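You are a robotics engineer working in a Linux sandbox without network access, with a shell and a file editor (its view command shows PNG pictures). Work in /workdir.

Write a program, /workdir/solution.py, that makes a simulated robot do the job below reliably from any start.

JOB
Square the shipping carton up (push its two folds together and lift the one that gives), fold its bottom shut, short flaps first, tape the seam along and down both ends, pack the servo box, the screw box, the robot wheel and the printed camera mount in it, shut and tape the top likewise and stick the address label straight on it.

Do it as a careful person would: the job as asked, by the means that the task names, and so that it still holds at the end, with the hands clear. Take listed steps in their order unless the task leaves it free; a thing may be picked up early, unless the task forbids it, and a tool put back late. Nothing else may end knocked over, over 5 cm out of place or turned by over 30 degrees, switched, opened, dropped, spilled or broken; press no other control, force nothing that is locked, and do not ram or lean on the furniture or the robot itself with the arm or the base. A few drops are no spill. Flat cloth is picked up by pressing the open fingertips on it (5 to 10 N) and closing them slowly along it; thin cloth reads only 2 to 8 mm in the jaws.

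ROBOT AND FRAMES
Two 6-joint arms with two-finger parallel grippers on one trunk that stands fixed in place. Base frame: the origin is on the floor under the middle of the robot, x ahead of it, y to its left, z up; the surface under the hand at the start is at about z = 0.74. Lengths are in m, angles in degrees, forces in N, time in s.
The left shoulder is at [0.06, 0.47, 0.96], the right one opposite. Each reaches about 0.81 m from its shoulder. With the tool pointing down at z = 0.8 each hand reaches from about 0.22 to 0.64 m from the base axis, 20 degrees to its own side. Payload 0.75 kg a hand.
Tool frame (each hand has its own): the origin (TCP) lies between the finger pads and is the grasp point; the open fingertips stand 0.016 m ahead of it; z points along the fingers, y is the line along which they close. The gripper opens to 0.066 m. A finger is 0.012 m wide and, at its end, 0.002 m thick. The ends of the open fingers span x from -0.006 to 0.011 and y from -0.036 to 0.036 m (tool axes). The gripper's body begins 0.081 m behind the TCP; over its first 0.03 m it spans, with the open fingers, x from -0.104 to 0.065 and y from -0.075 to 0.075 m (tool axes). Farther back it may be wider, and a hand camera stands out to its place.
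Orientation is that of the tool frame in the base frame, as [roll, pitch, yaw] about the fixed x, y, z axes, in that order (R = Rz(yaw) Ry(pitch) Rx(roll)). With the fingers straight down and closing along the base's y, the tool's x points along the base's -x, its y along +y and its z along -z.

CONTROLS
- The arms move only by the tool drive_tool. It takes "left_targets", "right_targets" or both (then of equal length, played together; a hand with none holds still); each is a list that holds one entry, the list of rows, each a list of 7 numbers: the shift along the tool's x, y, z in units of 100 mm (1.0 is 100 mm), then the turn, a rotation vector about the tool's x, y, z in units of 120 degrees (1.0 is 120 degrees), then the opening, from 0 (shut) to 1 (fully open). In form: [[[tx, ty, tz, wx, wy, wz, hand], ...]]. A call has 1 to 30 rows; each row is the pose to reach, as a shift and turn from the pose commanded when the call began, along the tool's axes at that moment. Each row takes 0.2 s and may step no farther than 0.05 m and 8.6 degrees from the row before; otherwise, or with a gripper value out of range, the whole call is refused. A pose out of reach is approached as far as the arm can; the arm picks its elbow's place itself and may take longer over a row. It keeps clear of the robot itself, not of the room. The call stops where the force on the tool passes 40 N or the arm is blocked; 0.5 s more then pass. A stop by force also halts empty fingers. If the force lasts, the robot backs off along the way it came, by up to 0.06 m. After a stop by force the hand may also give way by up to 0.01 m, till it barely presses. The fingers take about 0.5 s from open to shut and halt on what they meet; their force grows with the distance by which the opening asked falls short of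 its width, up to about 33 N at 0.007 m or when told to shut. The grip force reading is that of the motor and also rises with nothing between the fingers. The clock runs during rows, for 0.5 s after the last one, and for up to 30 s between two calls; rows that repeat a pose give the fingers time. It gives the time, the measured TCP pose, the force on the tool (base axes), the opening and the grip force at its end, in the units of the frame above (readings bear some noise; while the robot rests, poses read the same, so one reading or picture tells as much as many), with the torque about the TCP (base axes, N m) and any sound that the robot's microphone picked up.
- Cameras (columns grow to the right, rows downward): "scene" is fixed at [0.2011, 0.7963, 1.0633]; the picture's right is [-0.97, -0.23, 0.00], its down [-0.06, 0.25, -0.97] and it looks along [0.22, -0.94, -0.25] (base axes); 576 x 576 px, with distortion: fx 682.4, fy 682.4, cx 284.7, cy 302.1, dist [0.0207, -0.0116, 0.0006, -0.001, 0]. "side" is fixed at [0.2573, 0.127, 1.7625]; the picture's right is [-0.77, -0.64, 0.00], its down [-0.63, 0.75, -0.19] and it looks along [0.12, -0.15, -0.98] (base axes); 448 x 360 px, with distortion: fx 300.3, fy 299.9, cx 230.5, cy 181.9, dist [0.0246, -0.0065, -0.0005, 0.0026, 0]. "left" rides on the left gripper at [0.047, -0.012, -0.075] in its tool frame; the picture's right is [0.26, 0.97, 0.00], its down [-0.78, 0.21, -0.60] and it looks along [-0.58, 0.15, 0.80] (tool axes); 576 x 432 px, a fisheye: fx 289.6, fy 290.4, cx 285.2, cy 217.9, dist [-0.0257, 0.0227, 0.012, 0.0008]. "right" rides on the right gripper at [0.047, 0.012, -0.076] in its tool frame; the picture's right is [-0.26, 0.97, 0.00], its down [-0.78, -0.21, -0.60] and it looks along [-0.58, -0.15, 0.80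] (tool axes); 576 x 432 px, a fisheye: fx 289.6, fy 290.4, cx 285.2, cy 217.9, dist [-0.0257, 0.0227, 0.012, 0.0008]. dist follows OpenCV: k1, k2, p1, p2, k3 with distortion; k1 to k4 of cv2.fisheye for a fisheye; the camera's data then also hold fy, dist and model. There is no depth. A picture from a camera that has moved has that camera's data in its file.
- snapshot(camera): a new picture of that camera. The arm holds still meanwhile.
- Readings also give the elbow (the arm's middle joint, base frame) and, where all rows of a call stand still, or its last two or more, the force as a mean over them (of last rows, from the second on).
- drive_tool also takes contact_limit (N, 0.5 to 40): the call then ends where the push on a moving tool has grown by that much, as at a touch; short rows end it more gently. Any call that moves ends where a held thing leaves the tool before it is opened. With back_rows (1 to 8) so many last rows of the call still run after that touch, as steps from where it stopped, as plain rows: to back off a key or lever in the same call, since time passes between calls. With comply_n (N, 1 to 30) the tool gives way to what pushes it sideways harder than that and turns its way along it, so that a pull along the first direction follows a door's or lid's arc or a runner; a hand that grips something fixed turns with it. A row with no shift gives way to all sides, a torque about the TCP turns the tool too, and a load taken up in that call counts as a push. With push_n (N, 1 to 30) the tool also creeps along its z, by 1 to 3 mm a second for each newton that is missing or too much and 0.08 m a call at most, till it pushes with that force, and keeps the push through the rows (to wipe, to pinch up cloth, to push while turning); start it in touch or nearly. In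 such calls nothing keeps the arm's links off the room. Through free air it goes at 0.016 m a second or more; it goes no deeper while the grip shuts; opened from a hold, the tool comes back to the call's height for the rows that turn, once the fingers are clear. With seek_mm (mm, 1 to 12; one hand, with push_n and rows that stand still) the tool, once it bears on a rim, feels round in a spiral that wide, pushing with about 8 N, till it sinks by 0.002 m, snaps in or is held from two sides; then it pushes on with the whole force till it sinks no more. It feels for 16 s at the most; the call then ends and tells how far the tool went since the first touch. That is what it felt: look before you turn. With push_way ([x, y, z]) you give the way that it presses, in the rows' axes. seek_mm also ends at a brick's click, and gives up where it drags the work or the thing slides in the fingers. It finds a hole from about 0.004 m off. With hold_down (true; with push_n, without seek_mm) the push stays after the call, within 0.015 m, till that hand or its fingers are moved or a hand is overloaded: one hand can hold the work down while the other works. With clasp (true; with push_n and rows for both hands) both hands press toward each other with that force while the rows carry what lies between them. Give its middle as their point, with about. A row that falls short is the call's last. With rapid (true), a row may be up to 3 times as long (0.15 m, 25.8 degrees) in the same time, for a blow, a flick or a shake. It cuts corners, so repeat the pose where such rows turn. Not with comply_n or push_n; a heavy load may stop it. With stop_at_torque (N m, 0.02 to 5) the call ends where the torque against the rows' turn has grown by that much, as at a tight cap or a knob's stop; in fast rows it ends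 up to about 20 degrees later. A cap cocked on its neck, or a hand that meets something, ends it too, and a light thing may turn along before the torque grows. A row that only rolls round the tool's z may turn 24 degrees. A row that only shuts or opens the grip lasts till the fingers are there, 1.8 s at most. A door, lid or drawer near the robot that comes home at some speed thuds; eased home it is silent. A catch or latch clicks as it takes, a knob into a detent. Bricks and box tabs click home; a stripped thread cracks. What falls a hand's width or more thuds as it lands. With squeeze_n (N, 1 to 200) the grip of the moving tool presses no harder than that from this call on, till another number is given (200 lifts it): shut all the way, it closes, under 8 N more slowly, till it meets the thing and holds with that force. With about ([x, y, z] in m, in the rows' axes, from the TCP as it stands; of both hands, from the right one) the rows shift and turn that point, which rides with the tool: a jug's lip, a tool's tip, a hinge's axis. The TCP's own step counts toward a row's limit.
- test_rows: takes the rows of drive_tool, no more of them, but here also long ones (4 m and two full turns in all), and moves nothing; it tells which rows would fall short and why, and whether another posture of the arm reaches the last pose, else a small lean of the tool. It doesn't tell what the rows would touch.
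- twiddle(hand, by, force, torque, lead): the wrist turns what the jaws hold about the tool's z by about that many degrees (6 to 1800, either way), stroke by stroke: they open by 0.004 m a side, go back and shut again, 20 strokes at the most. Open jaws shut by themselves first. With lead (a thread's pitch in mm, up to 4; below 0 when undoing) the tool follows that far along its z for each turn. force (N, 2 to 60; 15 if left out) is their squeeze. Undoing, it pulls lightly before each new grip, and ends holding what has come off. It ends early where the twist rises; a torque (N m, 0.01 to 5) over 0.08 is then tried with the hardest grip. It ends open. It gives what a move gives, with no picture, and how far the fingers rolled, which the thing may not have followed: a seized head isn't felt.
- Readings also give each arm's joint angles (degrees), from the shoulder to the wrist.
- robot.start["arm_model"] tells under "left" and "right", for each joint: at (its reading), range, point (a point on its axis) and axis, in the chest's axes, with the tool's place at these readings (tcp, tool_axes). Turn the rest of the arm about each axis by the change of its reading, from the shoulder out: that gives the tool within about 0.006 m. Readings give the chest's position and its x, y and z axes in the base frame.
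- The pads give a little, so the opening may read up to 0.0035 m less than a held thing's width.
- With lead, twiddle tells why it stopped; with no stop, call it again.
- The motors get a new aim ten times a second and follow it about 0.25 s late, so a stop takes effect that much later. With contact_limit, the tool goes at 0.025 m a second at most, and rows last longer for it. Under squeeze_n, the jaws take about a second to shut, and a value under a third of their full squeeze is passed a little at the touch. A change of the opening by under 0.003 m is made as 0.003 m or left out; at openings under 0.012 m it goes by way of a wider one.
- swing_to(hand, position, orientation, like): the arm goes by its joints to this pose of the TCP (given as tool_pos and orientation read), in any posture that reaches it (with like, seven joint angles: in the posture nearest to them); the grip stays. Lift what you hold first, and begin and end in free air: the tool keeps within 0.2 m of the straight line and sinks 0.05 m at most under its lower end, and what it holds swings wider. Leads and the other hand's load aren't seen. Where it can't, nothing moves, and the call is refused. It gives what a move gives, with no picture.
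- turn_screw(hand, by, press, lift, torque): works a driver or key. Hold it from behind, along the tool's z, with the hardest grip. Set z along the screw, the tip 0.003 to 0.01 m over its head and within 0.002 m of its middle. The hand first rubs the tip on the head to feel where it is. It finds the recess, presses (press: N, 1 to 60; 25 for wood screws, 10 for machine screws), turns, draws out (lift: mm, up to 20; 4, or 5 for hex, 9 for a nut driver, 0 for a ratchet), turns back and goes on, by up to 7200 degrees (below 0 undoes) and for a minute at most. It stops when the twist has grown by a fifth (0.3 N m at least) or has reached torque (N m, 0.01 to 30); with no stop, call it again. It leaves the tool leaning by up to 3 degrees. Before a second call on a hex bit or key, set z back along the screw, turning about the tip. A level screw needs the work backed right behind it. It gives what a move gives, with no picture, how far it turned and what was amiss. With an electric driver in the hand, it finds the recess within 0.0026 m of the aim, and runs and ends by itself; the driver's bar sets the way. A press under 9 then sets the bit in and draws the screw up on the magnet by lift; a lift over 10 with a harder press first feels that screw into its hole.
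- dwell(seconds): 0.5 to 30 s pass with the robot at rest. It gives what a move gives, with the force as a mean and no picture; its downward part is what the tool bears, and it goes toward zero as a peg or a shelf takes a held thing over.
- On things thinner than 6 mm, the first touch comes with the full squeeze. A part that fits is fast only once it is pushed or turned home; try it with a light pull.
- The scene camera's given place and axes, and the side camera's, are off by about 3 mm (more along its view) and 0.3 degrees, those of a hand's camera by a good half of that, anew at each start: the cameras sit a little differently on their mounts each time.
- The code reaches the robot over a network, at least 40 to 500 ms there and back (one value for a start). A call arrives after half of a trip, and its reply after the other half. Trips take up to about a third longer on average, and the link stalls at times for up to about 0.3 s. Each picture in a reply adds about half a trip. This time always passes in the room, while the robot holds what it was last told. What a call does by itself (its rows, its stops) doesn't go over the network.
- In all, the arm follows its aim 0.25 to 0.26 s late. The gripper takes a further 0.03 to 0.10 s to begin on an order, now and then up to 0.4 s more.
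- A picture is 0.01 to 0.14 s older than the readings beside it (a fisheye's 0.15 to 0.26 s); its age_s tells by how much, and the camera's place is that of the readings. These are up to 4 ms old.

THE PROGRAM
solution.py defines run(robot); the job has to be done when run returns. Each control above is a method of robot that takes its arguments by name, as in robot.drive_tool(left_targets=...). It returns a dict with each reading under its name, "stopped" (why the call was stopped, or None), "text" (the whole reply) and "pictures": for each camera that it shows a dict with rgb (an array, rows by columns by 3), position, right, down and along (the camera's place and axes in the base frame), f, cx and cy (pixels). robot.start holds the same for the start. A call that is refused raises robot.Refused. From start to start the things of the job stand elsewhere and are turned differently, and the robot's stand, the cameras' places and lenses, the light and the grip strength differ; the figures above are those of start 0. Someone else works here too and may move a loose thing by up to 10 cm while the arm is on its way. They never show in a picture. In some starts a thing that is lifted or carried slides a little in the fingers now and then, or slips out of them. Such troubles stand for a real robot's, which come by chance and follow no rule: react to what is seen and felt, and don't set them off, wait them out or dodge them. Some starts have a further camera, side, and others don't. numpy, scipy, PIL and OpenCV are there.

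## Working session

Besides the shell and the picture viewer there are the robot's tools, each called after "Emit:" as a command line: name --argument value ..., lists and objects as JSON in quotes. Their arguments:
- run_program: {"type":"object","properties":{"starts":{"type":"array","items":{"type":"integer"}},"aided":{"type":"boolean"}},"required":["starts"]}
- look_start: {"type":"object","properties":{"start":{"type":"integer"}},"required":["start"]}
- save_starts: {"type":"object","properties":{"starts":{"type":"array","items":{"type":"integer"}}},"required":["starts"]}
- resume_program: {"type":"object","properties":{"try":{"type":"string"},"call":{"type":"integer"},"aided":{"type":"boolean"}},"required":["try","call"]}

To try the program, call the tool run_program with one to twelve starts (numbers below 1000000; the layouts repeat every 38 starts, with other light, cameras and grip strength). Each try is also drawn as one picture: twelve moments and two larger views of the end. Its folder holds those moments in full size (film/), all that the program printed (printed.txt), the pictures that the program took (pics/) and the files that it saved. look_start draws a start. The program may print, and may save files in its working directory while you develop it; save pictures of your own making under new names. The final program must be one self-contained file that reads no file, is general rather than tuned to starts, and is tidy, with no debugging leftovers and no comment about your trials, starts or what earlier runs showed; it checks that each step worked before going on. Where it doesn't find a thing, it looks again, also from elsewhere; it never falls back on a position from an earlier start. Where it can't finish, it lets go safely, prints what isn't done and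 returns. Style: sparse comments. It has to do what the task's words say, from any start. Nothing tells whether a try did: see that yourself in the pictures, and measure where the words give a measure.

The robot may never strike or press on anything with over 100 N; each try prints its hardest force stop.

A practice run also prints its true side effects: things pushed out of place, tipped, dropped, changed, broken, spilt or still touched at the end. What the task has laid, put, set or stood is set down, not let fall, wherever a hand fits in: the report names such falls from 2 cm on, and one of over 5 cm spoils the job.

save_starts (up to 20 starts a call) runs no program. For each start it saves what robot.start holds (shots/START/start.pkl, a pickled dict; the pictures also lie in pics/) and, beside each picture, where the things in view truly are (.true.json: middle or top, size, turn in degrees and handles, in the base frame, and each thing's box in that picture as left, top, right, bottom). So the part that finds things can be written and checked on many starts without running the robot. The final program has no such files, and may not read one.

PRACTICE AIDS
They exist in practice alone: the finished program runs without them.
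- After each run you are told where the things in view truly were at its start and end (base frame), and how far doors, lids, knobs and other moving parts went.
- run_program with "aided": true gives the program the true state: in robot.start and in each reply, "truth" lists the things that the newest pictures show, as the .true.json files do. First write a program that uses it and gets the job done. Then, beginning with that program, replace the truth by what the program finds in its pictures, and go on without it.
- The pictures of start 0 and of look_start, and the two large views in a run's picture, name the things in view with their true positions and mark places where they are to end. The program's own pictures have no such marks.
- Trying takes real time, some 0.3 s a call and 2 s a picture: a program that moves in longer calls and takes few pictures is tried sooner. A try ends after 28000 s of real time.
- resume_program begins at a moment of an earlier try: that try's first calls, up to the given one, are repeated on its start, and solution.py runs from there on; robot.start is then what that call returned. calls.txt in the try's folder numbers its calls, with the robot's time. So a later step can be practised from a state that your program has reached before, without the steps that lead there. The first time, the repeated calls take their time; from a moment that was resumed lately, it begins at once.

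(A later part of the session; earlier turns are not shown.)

View /workdir/runs/101_start244/film.png

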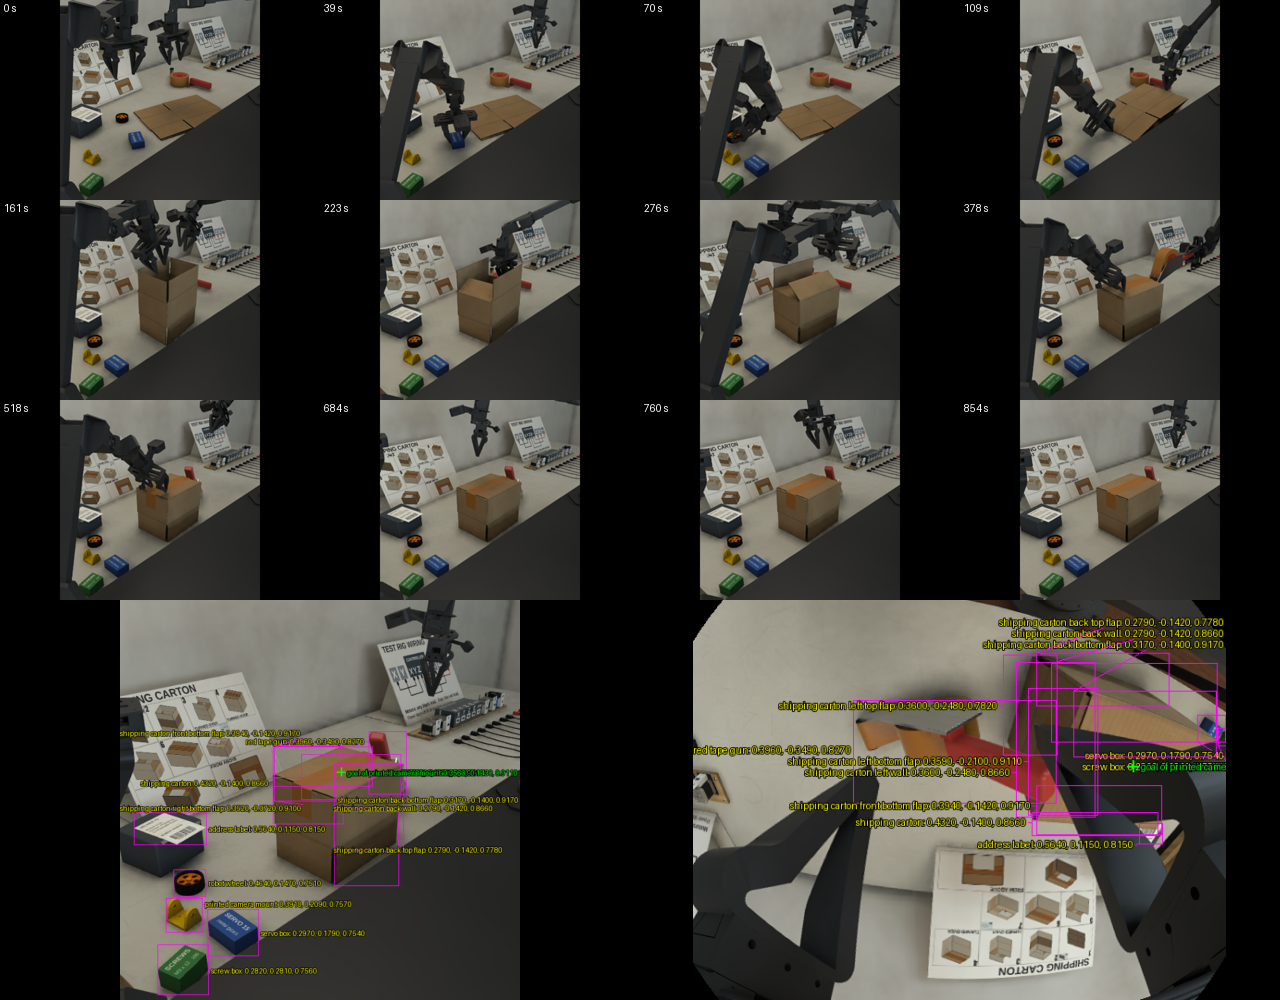

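View /workdir/v/ver.png

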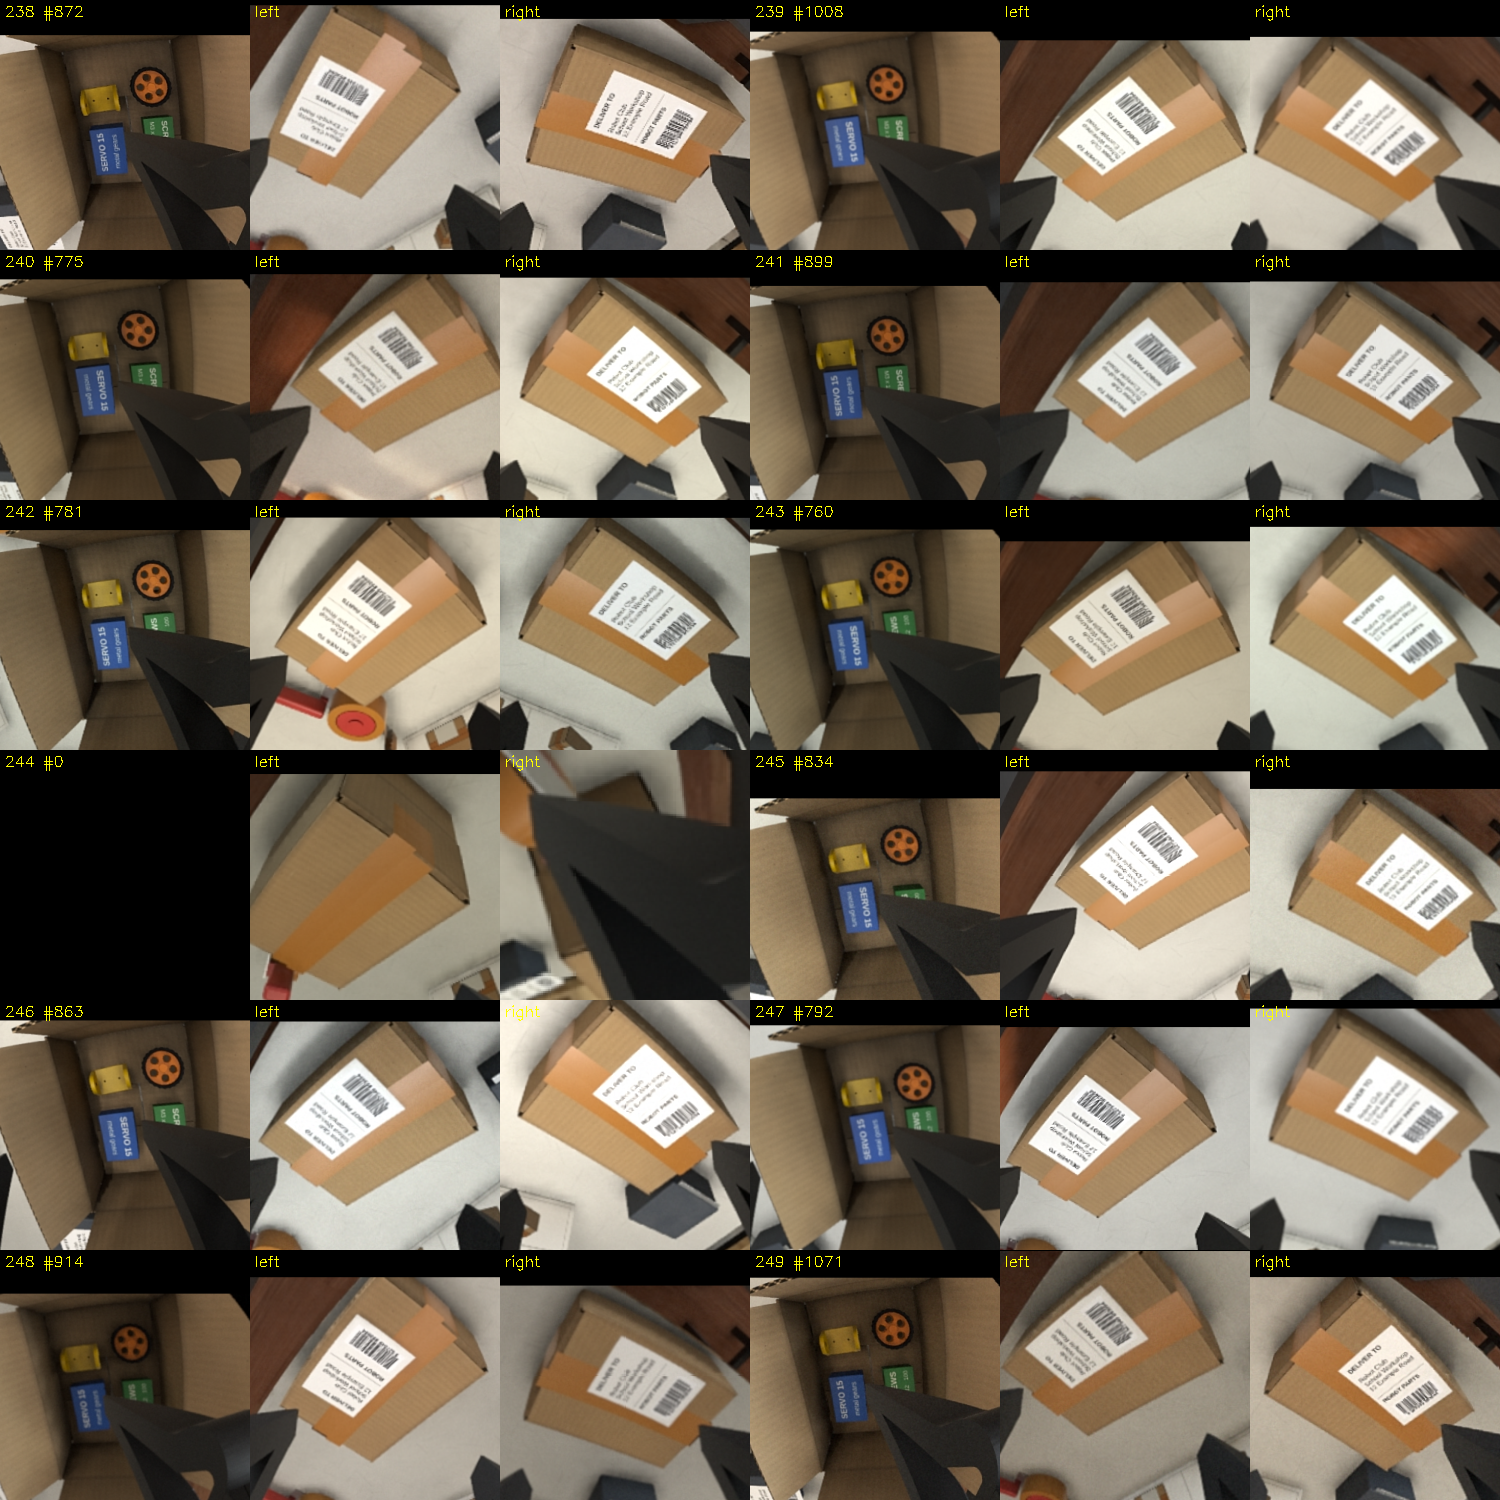

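View /workdir/v/ver2.png

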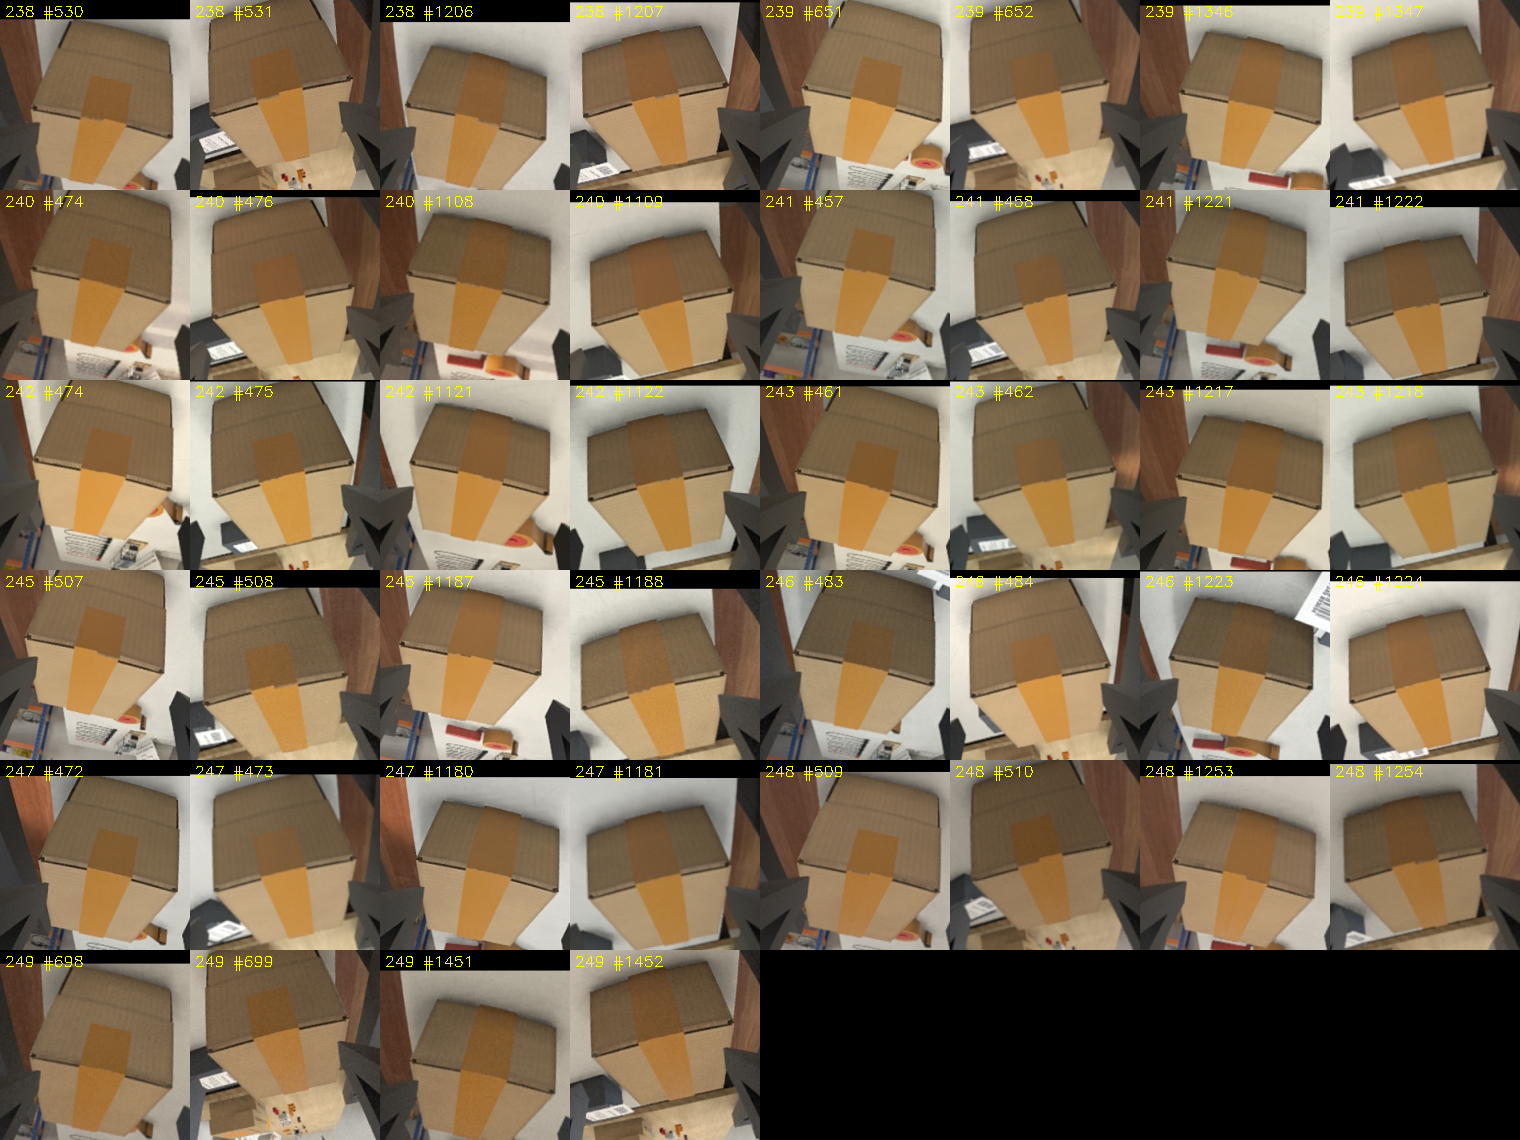

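```bash
cd /workdir; cat src/job5.py; grep -n "def find_fallen" -B1 -A32 src/scene.py
```

```text
    def straddle(self, height=0.0, push=FREE):
        """The open left hand with a finger on each long flap."""
        top, u, _ = self.rim()
        return (*by_tip(top - 0.062 * u + (height + 0.008) * Z, pointing(self.box[2], 50)), OPEN, push)

    def hold_shut(self):
        arm = self.left
        self.bot.travel({arm: [self.straddle(0.08), self.straddle()]}, self.height, OPEN)
        self.bot.move({arm: [self.straddle(0.055)]})
        self.bot.settle(arm)
        self.bot.move({arm: [self.straddle(0.03, -4 * Z), self.straddle(0.01, -12 * Z), self.straddle(0, -16 * Z)]}, step=0.01, insist=2)

    def gun_arc(self, place, rises):
        """The right hand on the handle while the gun leans by so many degrees on its nose."""
        centre, axes = gun_frame(*place)
        spots = [centre + axes @ GUN_GRIP + 0.23 * ((1 - cos(rise)) * axes[:, 0] / 2 + sin(rise) * Z) for rise in rises]
        arcs = ([(p, pointing(place[2] + skew, dip, 180 * (axes[2, 2] < 0))) for p in spots] for skew in (0, 16, -16) for dip in (75, 90, 105))
        return max(arcs, key=lambda arc: min(self.right.ease(arc), 3))

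    def lift_gun(self, place):
        """Lifts the gun by the end of its handle and lets it swing into line with the hand; False if the grip misses."""
        arm = self.right
        pose, *arc = self.gun_arc(place, (0, 15, 30, 45, 60, 75))
        self.bot.move({arm: [(*hover(pose, 0.05), 0.05)]})
        self.bot.settle(arm)
        if not self.descend(arm, pose):
            return False
        self.bot.grip(arm, 0, squeeze_n=200)
        if not 0.012 < arm.gap < 0.028:
            self.release(arm, pose, OPEN)
            return False
        self.astray = True
        arm.carry(arm.gap)
        hanging = arc[-1][0] + 0.04 * Z, frame(-Z, y=pose[1][:, 1])
        self.bot.move({arm: [(*point, None, 2 * Z) for point in arc] + [moved(arc[-1], 0.04 * Z), hanging]}, step=0.025, insist=1)
        for squeeze in (20, 12, 8, 200):
            self.bot.grip(arm, 0, squeeze_n=squeeze)
        arm.carry(arm.gap, pose, ROLLER, 3.0)
        self.bot.move({arm: [(None, None, None, FREE)]})
        return True

    def take_gun(self):
        arm = self.right
        for _ in range(4):
            (pose,) = self.gun_arc(self.gun, [0])
            self.bot.travel({arm: [moved(hover(pose, 0.16), 0.04 * heading(self.gun[2])), pose]}, self.height, OPEN)
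            before, found = self.gun, find_gun([self.bot.look(arm)], around(self.gun, 0.14))
            if found is None:
                found = find_gun(self.views(zip(OVER_GUN), [arm]))
            self.gun = before if found is None else found
            if found is not None and norm((found - before) * (1, 1, 0.002)) < 0.04 and self.lift_gun(found):
                return
        self.astray = True
        raise Failed('the tape gun could not be taken')

    def lay_gun(self):
        arm = self.right
        arc = self.gun_arc(self.gun, (80, 68, 56, 44, 32, 20, 10, 4, 0))
        self.bot.travel({arm: [moved(arc[0], 0.03 * Z)] + arc}, 1.06)
        arm.carry(arm.width)
        self.bot.move({arm: arc}, step=0.02, insist=1)
        self.release(arm, arc[-1], 0.03)
        self.astray = False

    def topple(self, place):
        """Rolls the gun by its handle from its edge onto a side, where there is room onto its plate."""
        arm, (centre, axes), plans = self.right, gun_frame(*place), []
        spot = centre + axes @ GUN_GRIP
        spot[2] = max(spot[2], TABLE + 0.023)
        for side, about, dip in itertools.product((-1, 1), (0, 180), (75, 88)):
            way = side * axes[:, 2]
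            edge, rolls = flat(spot) + 0.027 * way + TABLE * Z, [turn(np.cross(Z, way), k) for k in (0, 12, 24, 36, 48)]
            path = [(edge + R @ (spot - edge), R @ pointing(place[2], dip) @ turn(Z, about)) for R in rolls]
            room = clearance(footprint(*(centre + 0.08 * way)[:2], place[2], 0.3, 0.1), [self.body()])
            plans.append((min(self.grade(arm, [hover(path[0])] + path, OPEN, [self.body()]), room / 0.01, 0.6) - 0.1 * side, path))
        path = max(plans, key=lambda plan: plan[0])[1]
        self.bot.travel({arm: [hover(path[0])] + path}, self.height, OPEN)
        self.bot.move({arm: [hover(path[0], 0.04)]})
        self.bot.settle(arm)
        if self.descend(arm, path[0]):
            self.bot.grip(arm, 0, squeeze_n=200)
            self.bot.move({arm: path[1:] + [(None, None, OPEN)] * 3}, step=0.01, insist=2)
            away = moved(path[-1], -0.05 * path[-1][1][:, 2])
            self.bot.move({arm: [away, moved(away, 0.06 * Z)]}, step=0.015, insist=1)

    def retrieve_gun(self):
        """Finds the gun where it fell and lays it back where it was taken."""
        self.rest(self.left)
        for _ in range(5):
            place = find_fallen(self.views(zip(OVER_GUN), [self.right]))
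            if place is None:
                break
            place[2] = self.gun[2] + wrap(place[2] - self.gun[2])
            if place[3] % 180:
                self.topple(place)
            elif place[3] == 0 and norm((place[:3] - self.gun) * (1, 1, 0.002)) < 0.035:
                self.gun, self.astray = place[:3], False
                return
            else:
                arc = self.gun_arc(place, (0, 45, 75))
                self.bot.travel({self.right: [hover(arc[0])] + arc}, self.height, OPEN)
                if self.lift_gun(place):
                    return self.lay_gun()
        raise Failed('the tape gun could not be picked up again')

    def rolling(self, along, height, lean, play=0.0, push=FREE):
        """The right hand with the gun's roller at a place by the seam; play is how far its nose has yielded upwards in the grip."""
        top, u, w = self.rim()
        nose = self.right.nose + play * Y
        R = frame(slant(-u, lean), x=-w) @ spun(np.cross(unit(nose), unit(ROLLER)))
        return top + along * u + (height + 0.003) * Z - R @ nose, R, 0, push

    def see_roller(self, along=None):
        """Finds with the left camera how far the gun has swung aside; along is where its roller bears on the seam."""
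        arm, (top, u, w), shot = self.right, self.rim(), self.bot.look(self.left)
        p, R = arm.pose
        centre = p + R @ arm.nose
        if along is not None:
            centre = top + along * u + 0.015 * Z + (centre - top) @ w * w
        up, k = unit(np.cross(centre - shot.eye, w)), np.arange(-90, 91) / 1000
        tape = shot.at(shot.colour('tape'), shot.project(centre + k[:, None, None] * w + k[95:125, None] * up))
        bands = np.convolve(tape.mean(1), np.ones(55), 'same') / 48
        if bands.max() > 0.4:
            arm.nose = arm.nose + X * k[bands > bands.max() - 0.02].mean() / (R[:, 0] @ w)
        return bands.max() > 0.4

    def tape(self):
        """Tapes from the middle of the seam to its right end and down the wall, and cuts."""
        def roll(*where, step=0.012):
            self.bot.move({self.left: [self.straddle(0, hold)], arm: [moved(self.rolling(*where), aside * w)]}, step=step, insist=1)
            heard.append(self.bot.heard)

        def steer():
            return np.clip(aside + 0.7 * (arm.short @ w - aside), -0.02, 0.02)

        arm, (_, u, w), hold, aside, heard = self.right, self.rim(), -16 * Z, 0.0, []
        self.bot.travel({arm: [self.rolling(0.02, 0.07, 42), self.rolling(0, 0, 33, 0.034), self.rolling(0.122, -0.04, 4)]}, 1.15)
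        for height in (0.04, 0.026):
            if not self.see_roller():
                raise Failed('the tape gun is not to be seen')
            roll(-0.024, height, 40, step=0.03)
            self.bot.settle(arm)
        self.see_roller()
        roll(-0.024, 0.012, 40)
        for along, lean in ((-0.022, 34), (-0.008, 34), (0.01, 35), (0.03, 35), (0.05, 34), (0.07, 29), (0.086, 21), (0.098, 12)):
            roll(along, 0.012, lean, 0.034, 1.5 * u - 4.5 * Z)
            self.see_roller(along)
            aside = steer()
        roll(0.108, 0.012, 5, 0, 2 * u)
        force, low, hold = 8.5 if self.depth == ON_FLAPS else 11, -0.005, 6 * u - 16 * Z
        for out in (0.128, 0.136, 0.136):
            roll(out, max(0.01, low + 0.015), 4, 0, 2 * u)
            wall, aside = 0.12, steer()
            roll(out + max(0, arm.short @ u), low, 3)
            for height in np.linspace(low, -0.039, 6):
                roll(wall, height, 3, 0, -force * u)
                wall, aside = np.clip(wall - arm.short @ u, 0.106, 0.13), steer()
                force = np.clip(force + 0.7 * (5.5 - arm.force @ u) * (height < low), 7, 16)
            sounds, on_top = ''.join(heard[-6:]), arm.short[2] < -0.006
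            if 'rip' in sounds and 'snap' not in sounds and not on_top:
                break
            low += -0.009 if on_top else 0.008 * (low < 0)  # the strip snaps if the drooping gun meets the wall too low
        aside = 0.0
        roll(0.138, -0.045, 8, -0.02)
        roll(0.14, -0.038, 50, -0.02, step=0.03)
        self.bot.settle(arm)
        for out, lean, force in ((0.008, 51, 0), (0.002, 52, 4), (0, 53, 6), (0, 56, 6),
                                 (-0.003, 52, 8), (-0.003, 48, 8), (-0.005, 55, 9), (-0.005, 60, 9)):
            roll(wall + out, -0.038, lean, -0.02, -force * u)
            if 'snap' in heard[-1]:
                break
        roll(0.16, -0.025, 54, -0.02, step=0.02)
        self.bot.move({self.left: [self.straddle(), self.straddle(0.08)]}, step=0.02, insist=1)

    def see_tape(self):
        """Whether the left and the right half of the seam are taped, each with its tail down the wall."""
        shots = self.see_box(self.flaps(90, 90, 90, 90), self.flaps(53, 90, 53, 90))
        top, u, w = self.rim()
        self.bot.travel({arm: [(top - 0.09 * way - 0.17 * slant(way, 38), pointing(bearing(way), 52))]
                         for arm, way in ((self.left, u), (self.right, -u))}, self.height, OPEN)
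        shots += [self.bot.look(arm) for arm in self.arms]
        return [least_tape(shots, top + 0.003 * Z, end * u, w) > 0.12 for end in (-1, 1)]

    def seal(self):
        """Tapes one half of the seam, turns the carton round and tapes the other."""
        for _ in range(6):
            left, right = self.see_tape()
            self.shut = left or right
            if left and right:
                self.taped = True
                return
            self.turn_box(-93, right)
            self.hold_shut()
            self.take_gun()
            self.tape()
            self.lay_gun()
        raise Failed('the seam could not be taped')
100-
101:def find_fallen(shots):
102-    """The gun's place and roll, however it has come to rest."""
103-    (x, y, way), _ = spot(shots, 'red', GUN_Z + 0.01, ringed(0.11, 0.024, 0.02), ((0.15, 0.72), (-0.85, 0.2)), range(0, 180, 6), 0.004)
104-    found = []
105-    for yaw, roll in itertools.product((way, way - 180), (0, 180, -90, 90)):
106-        guess = np.r_[(x, y) - (gun_frame(0, 0, yaw, roll)[1] @ HANDLE)[:2], yaw]
107-        fit = Fit(shots, lambda x: [handle(*x, roll), reel(*x, roll)], guess, PLACE, (14, 9, 6, 4, 3))
108-        found.append((fit.count, np.r_[fit.x, roll]))
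109-    count, place = max(found, key=lambda k: k[0])
110-    return place if count > 200 else None
111-
112-
113-def find_rims(shots):
114-    """Where the table's usable part ends towards the robot and on the left."""
115-    def rim(points, axis):
116-        top = np.mean([np.where(s.inside(px := s.project(points)), 2 * s.at(s.colour('pale'), px) - 1, 0) for s in shots], 0)
117-        run = np.cumsum(np.percentile(top, 70, axis=1 - axis))
118-        return run.argmin() if axis == 0 else run.argmax()
119-    front = max(0.15 + 0.005 * rim(grid((0.15, 0.4), (-0.55, 0.2), 0.005), 0), 0.225)
120-    return front, 0.1 + 0.005 * rim(grid((front + 0.02, 0.55), (0.1, 0.6), 0.005), 1)
121-
122-
123-def least_tape(shots, top, way, across):
124-    """By how much the worst stretch of half a seam and its tail is more orange than the card beside it, in its best view."""
125-    stretches = [(top + k * way, way, Z) for k in (0.01, 0.03, 0.05, 0.07, 0.09)]
126-    stretches += [(top + 0.1085 * way - k * Z, Z, way) for k in (0.02, 0.04)]
127-    lanes, contrasts = vec(-0.046, -0.038, -0.014, -0.008, 0.008, 0.014, 0.038, 0.046), []
128-    for middle, along, normal in stretches:
129-        points = middle + lanes[:, None, None] * across + np.linspace(-0.006, 0.006, 5)[:, None] * along
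130-        views = [shot.at(shot.a - shot.b, px).mean(1) for shot in shots
131-                 if shot.inside(px := shot.project(points)).all() and unit(shot.eye - middle) @ normal > 0.2]
132-        contrasts.append(max((np.median(view[2:6]) - np.median(view[[0, 1, 6, 7]]) for view in views), default=0))
133-    return min(contrasts)
```

```bash
cd /workdir; cmp solution.py sol_101.py && cmp solution.py runs/101_start249/solution.py && echo same; ls runs/101_start239; grep -v -E "s (drive_tool|snapshot|swing_to|dwell)$" runs/101_start*/calls.txt | head; grep -c '#' solution.py; grep -n '#' solution.py | grep -v -- '-----' | cut -c1-170
python3 - <<'E'
from tools import *
ims=[cv2.imread('runs/101_start%d/film.png'%s)[:600] for s in (239,243,249)]
cv2.imwrite('v/films.png', np.vstack(ims))
E
```

```text
same
calls.txt
film
film.png
pics
printed.txt
solution.py
13
1780:                if again:  # a short flap that stands proud jams the long one
1951:            low += -0.009 if on_top else 0.008 * (low < 0)  # the strip snaps if the drooping gun meets the wall too low
2058:                    lifted = vec(*spot[:2], hanging[0][2] + 0.008), 16  # its lower edge came down too far out
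```

View /workdir/v/films.png

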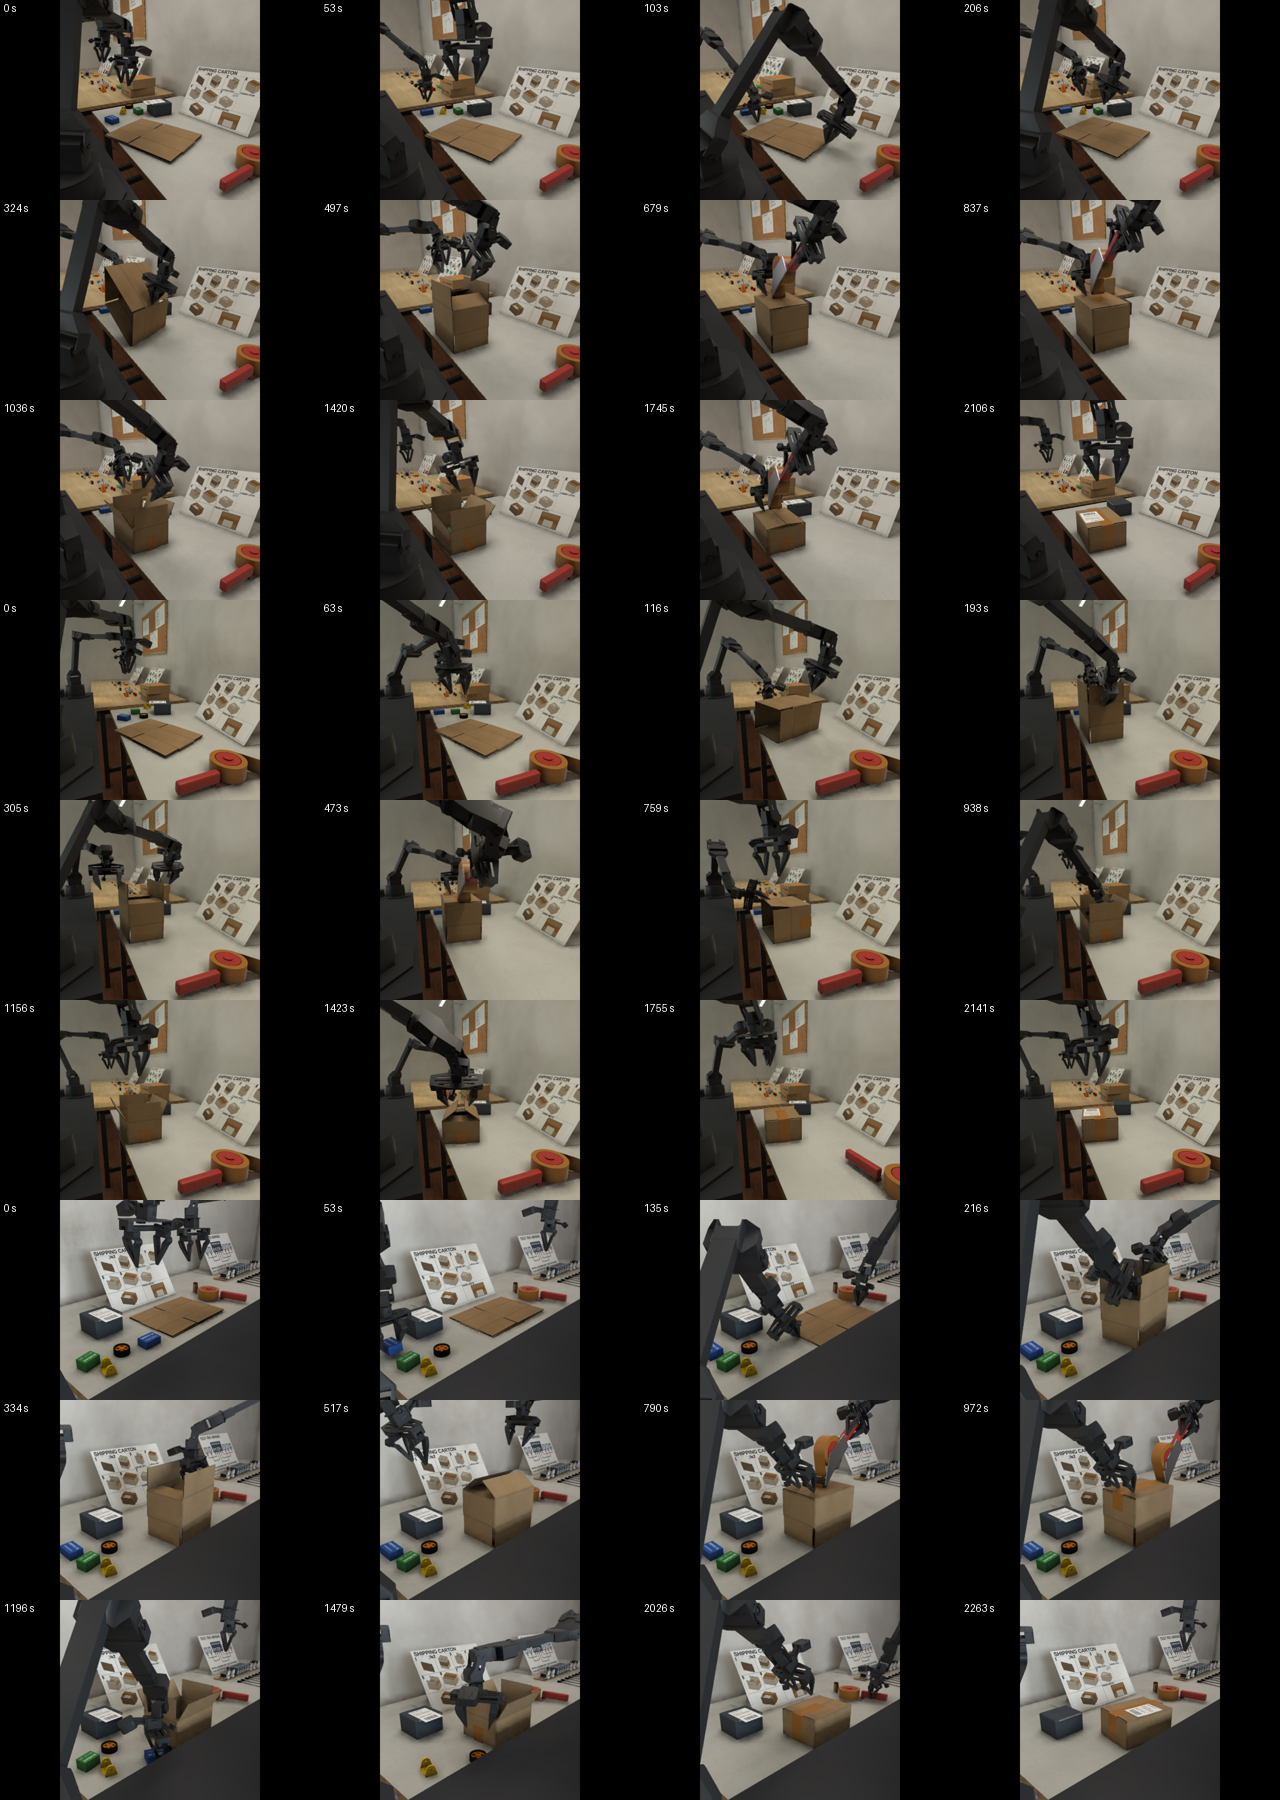

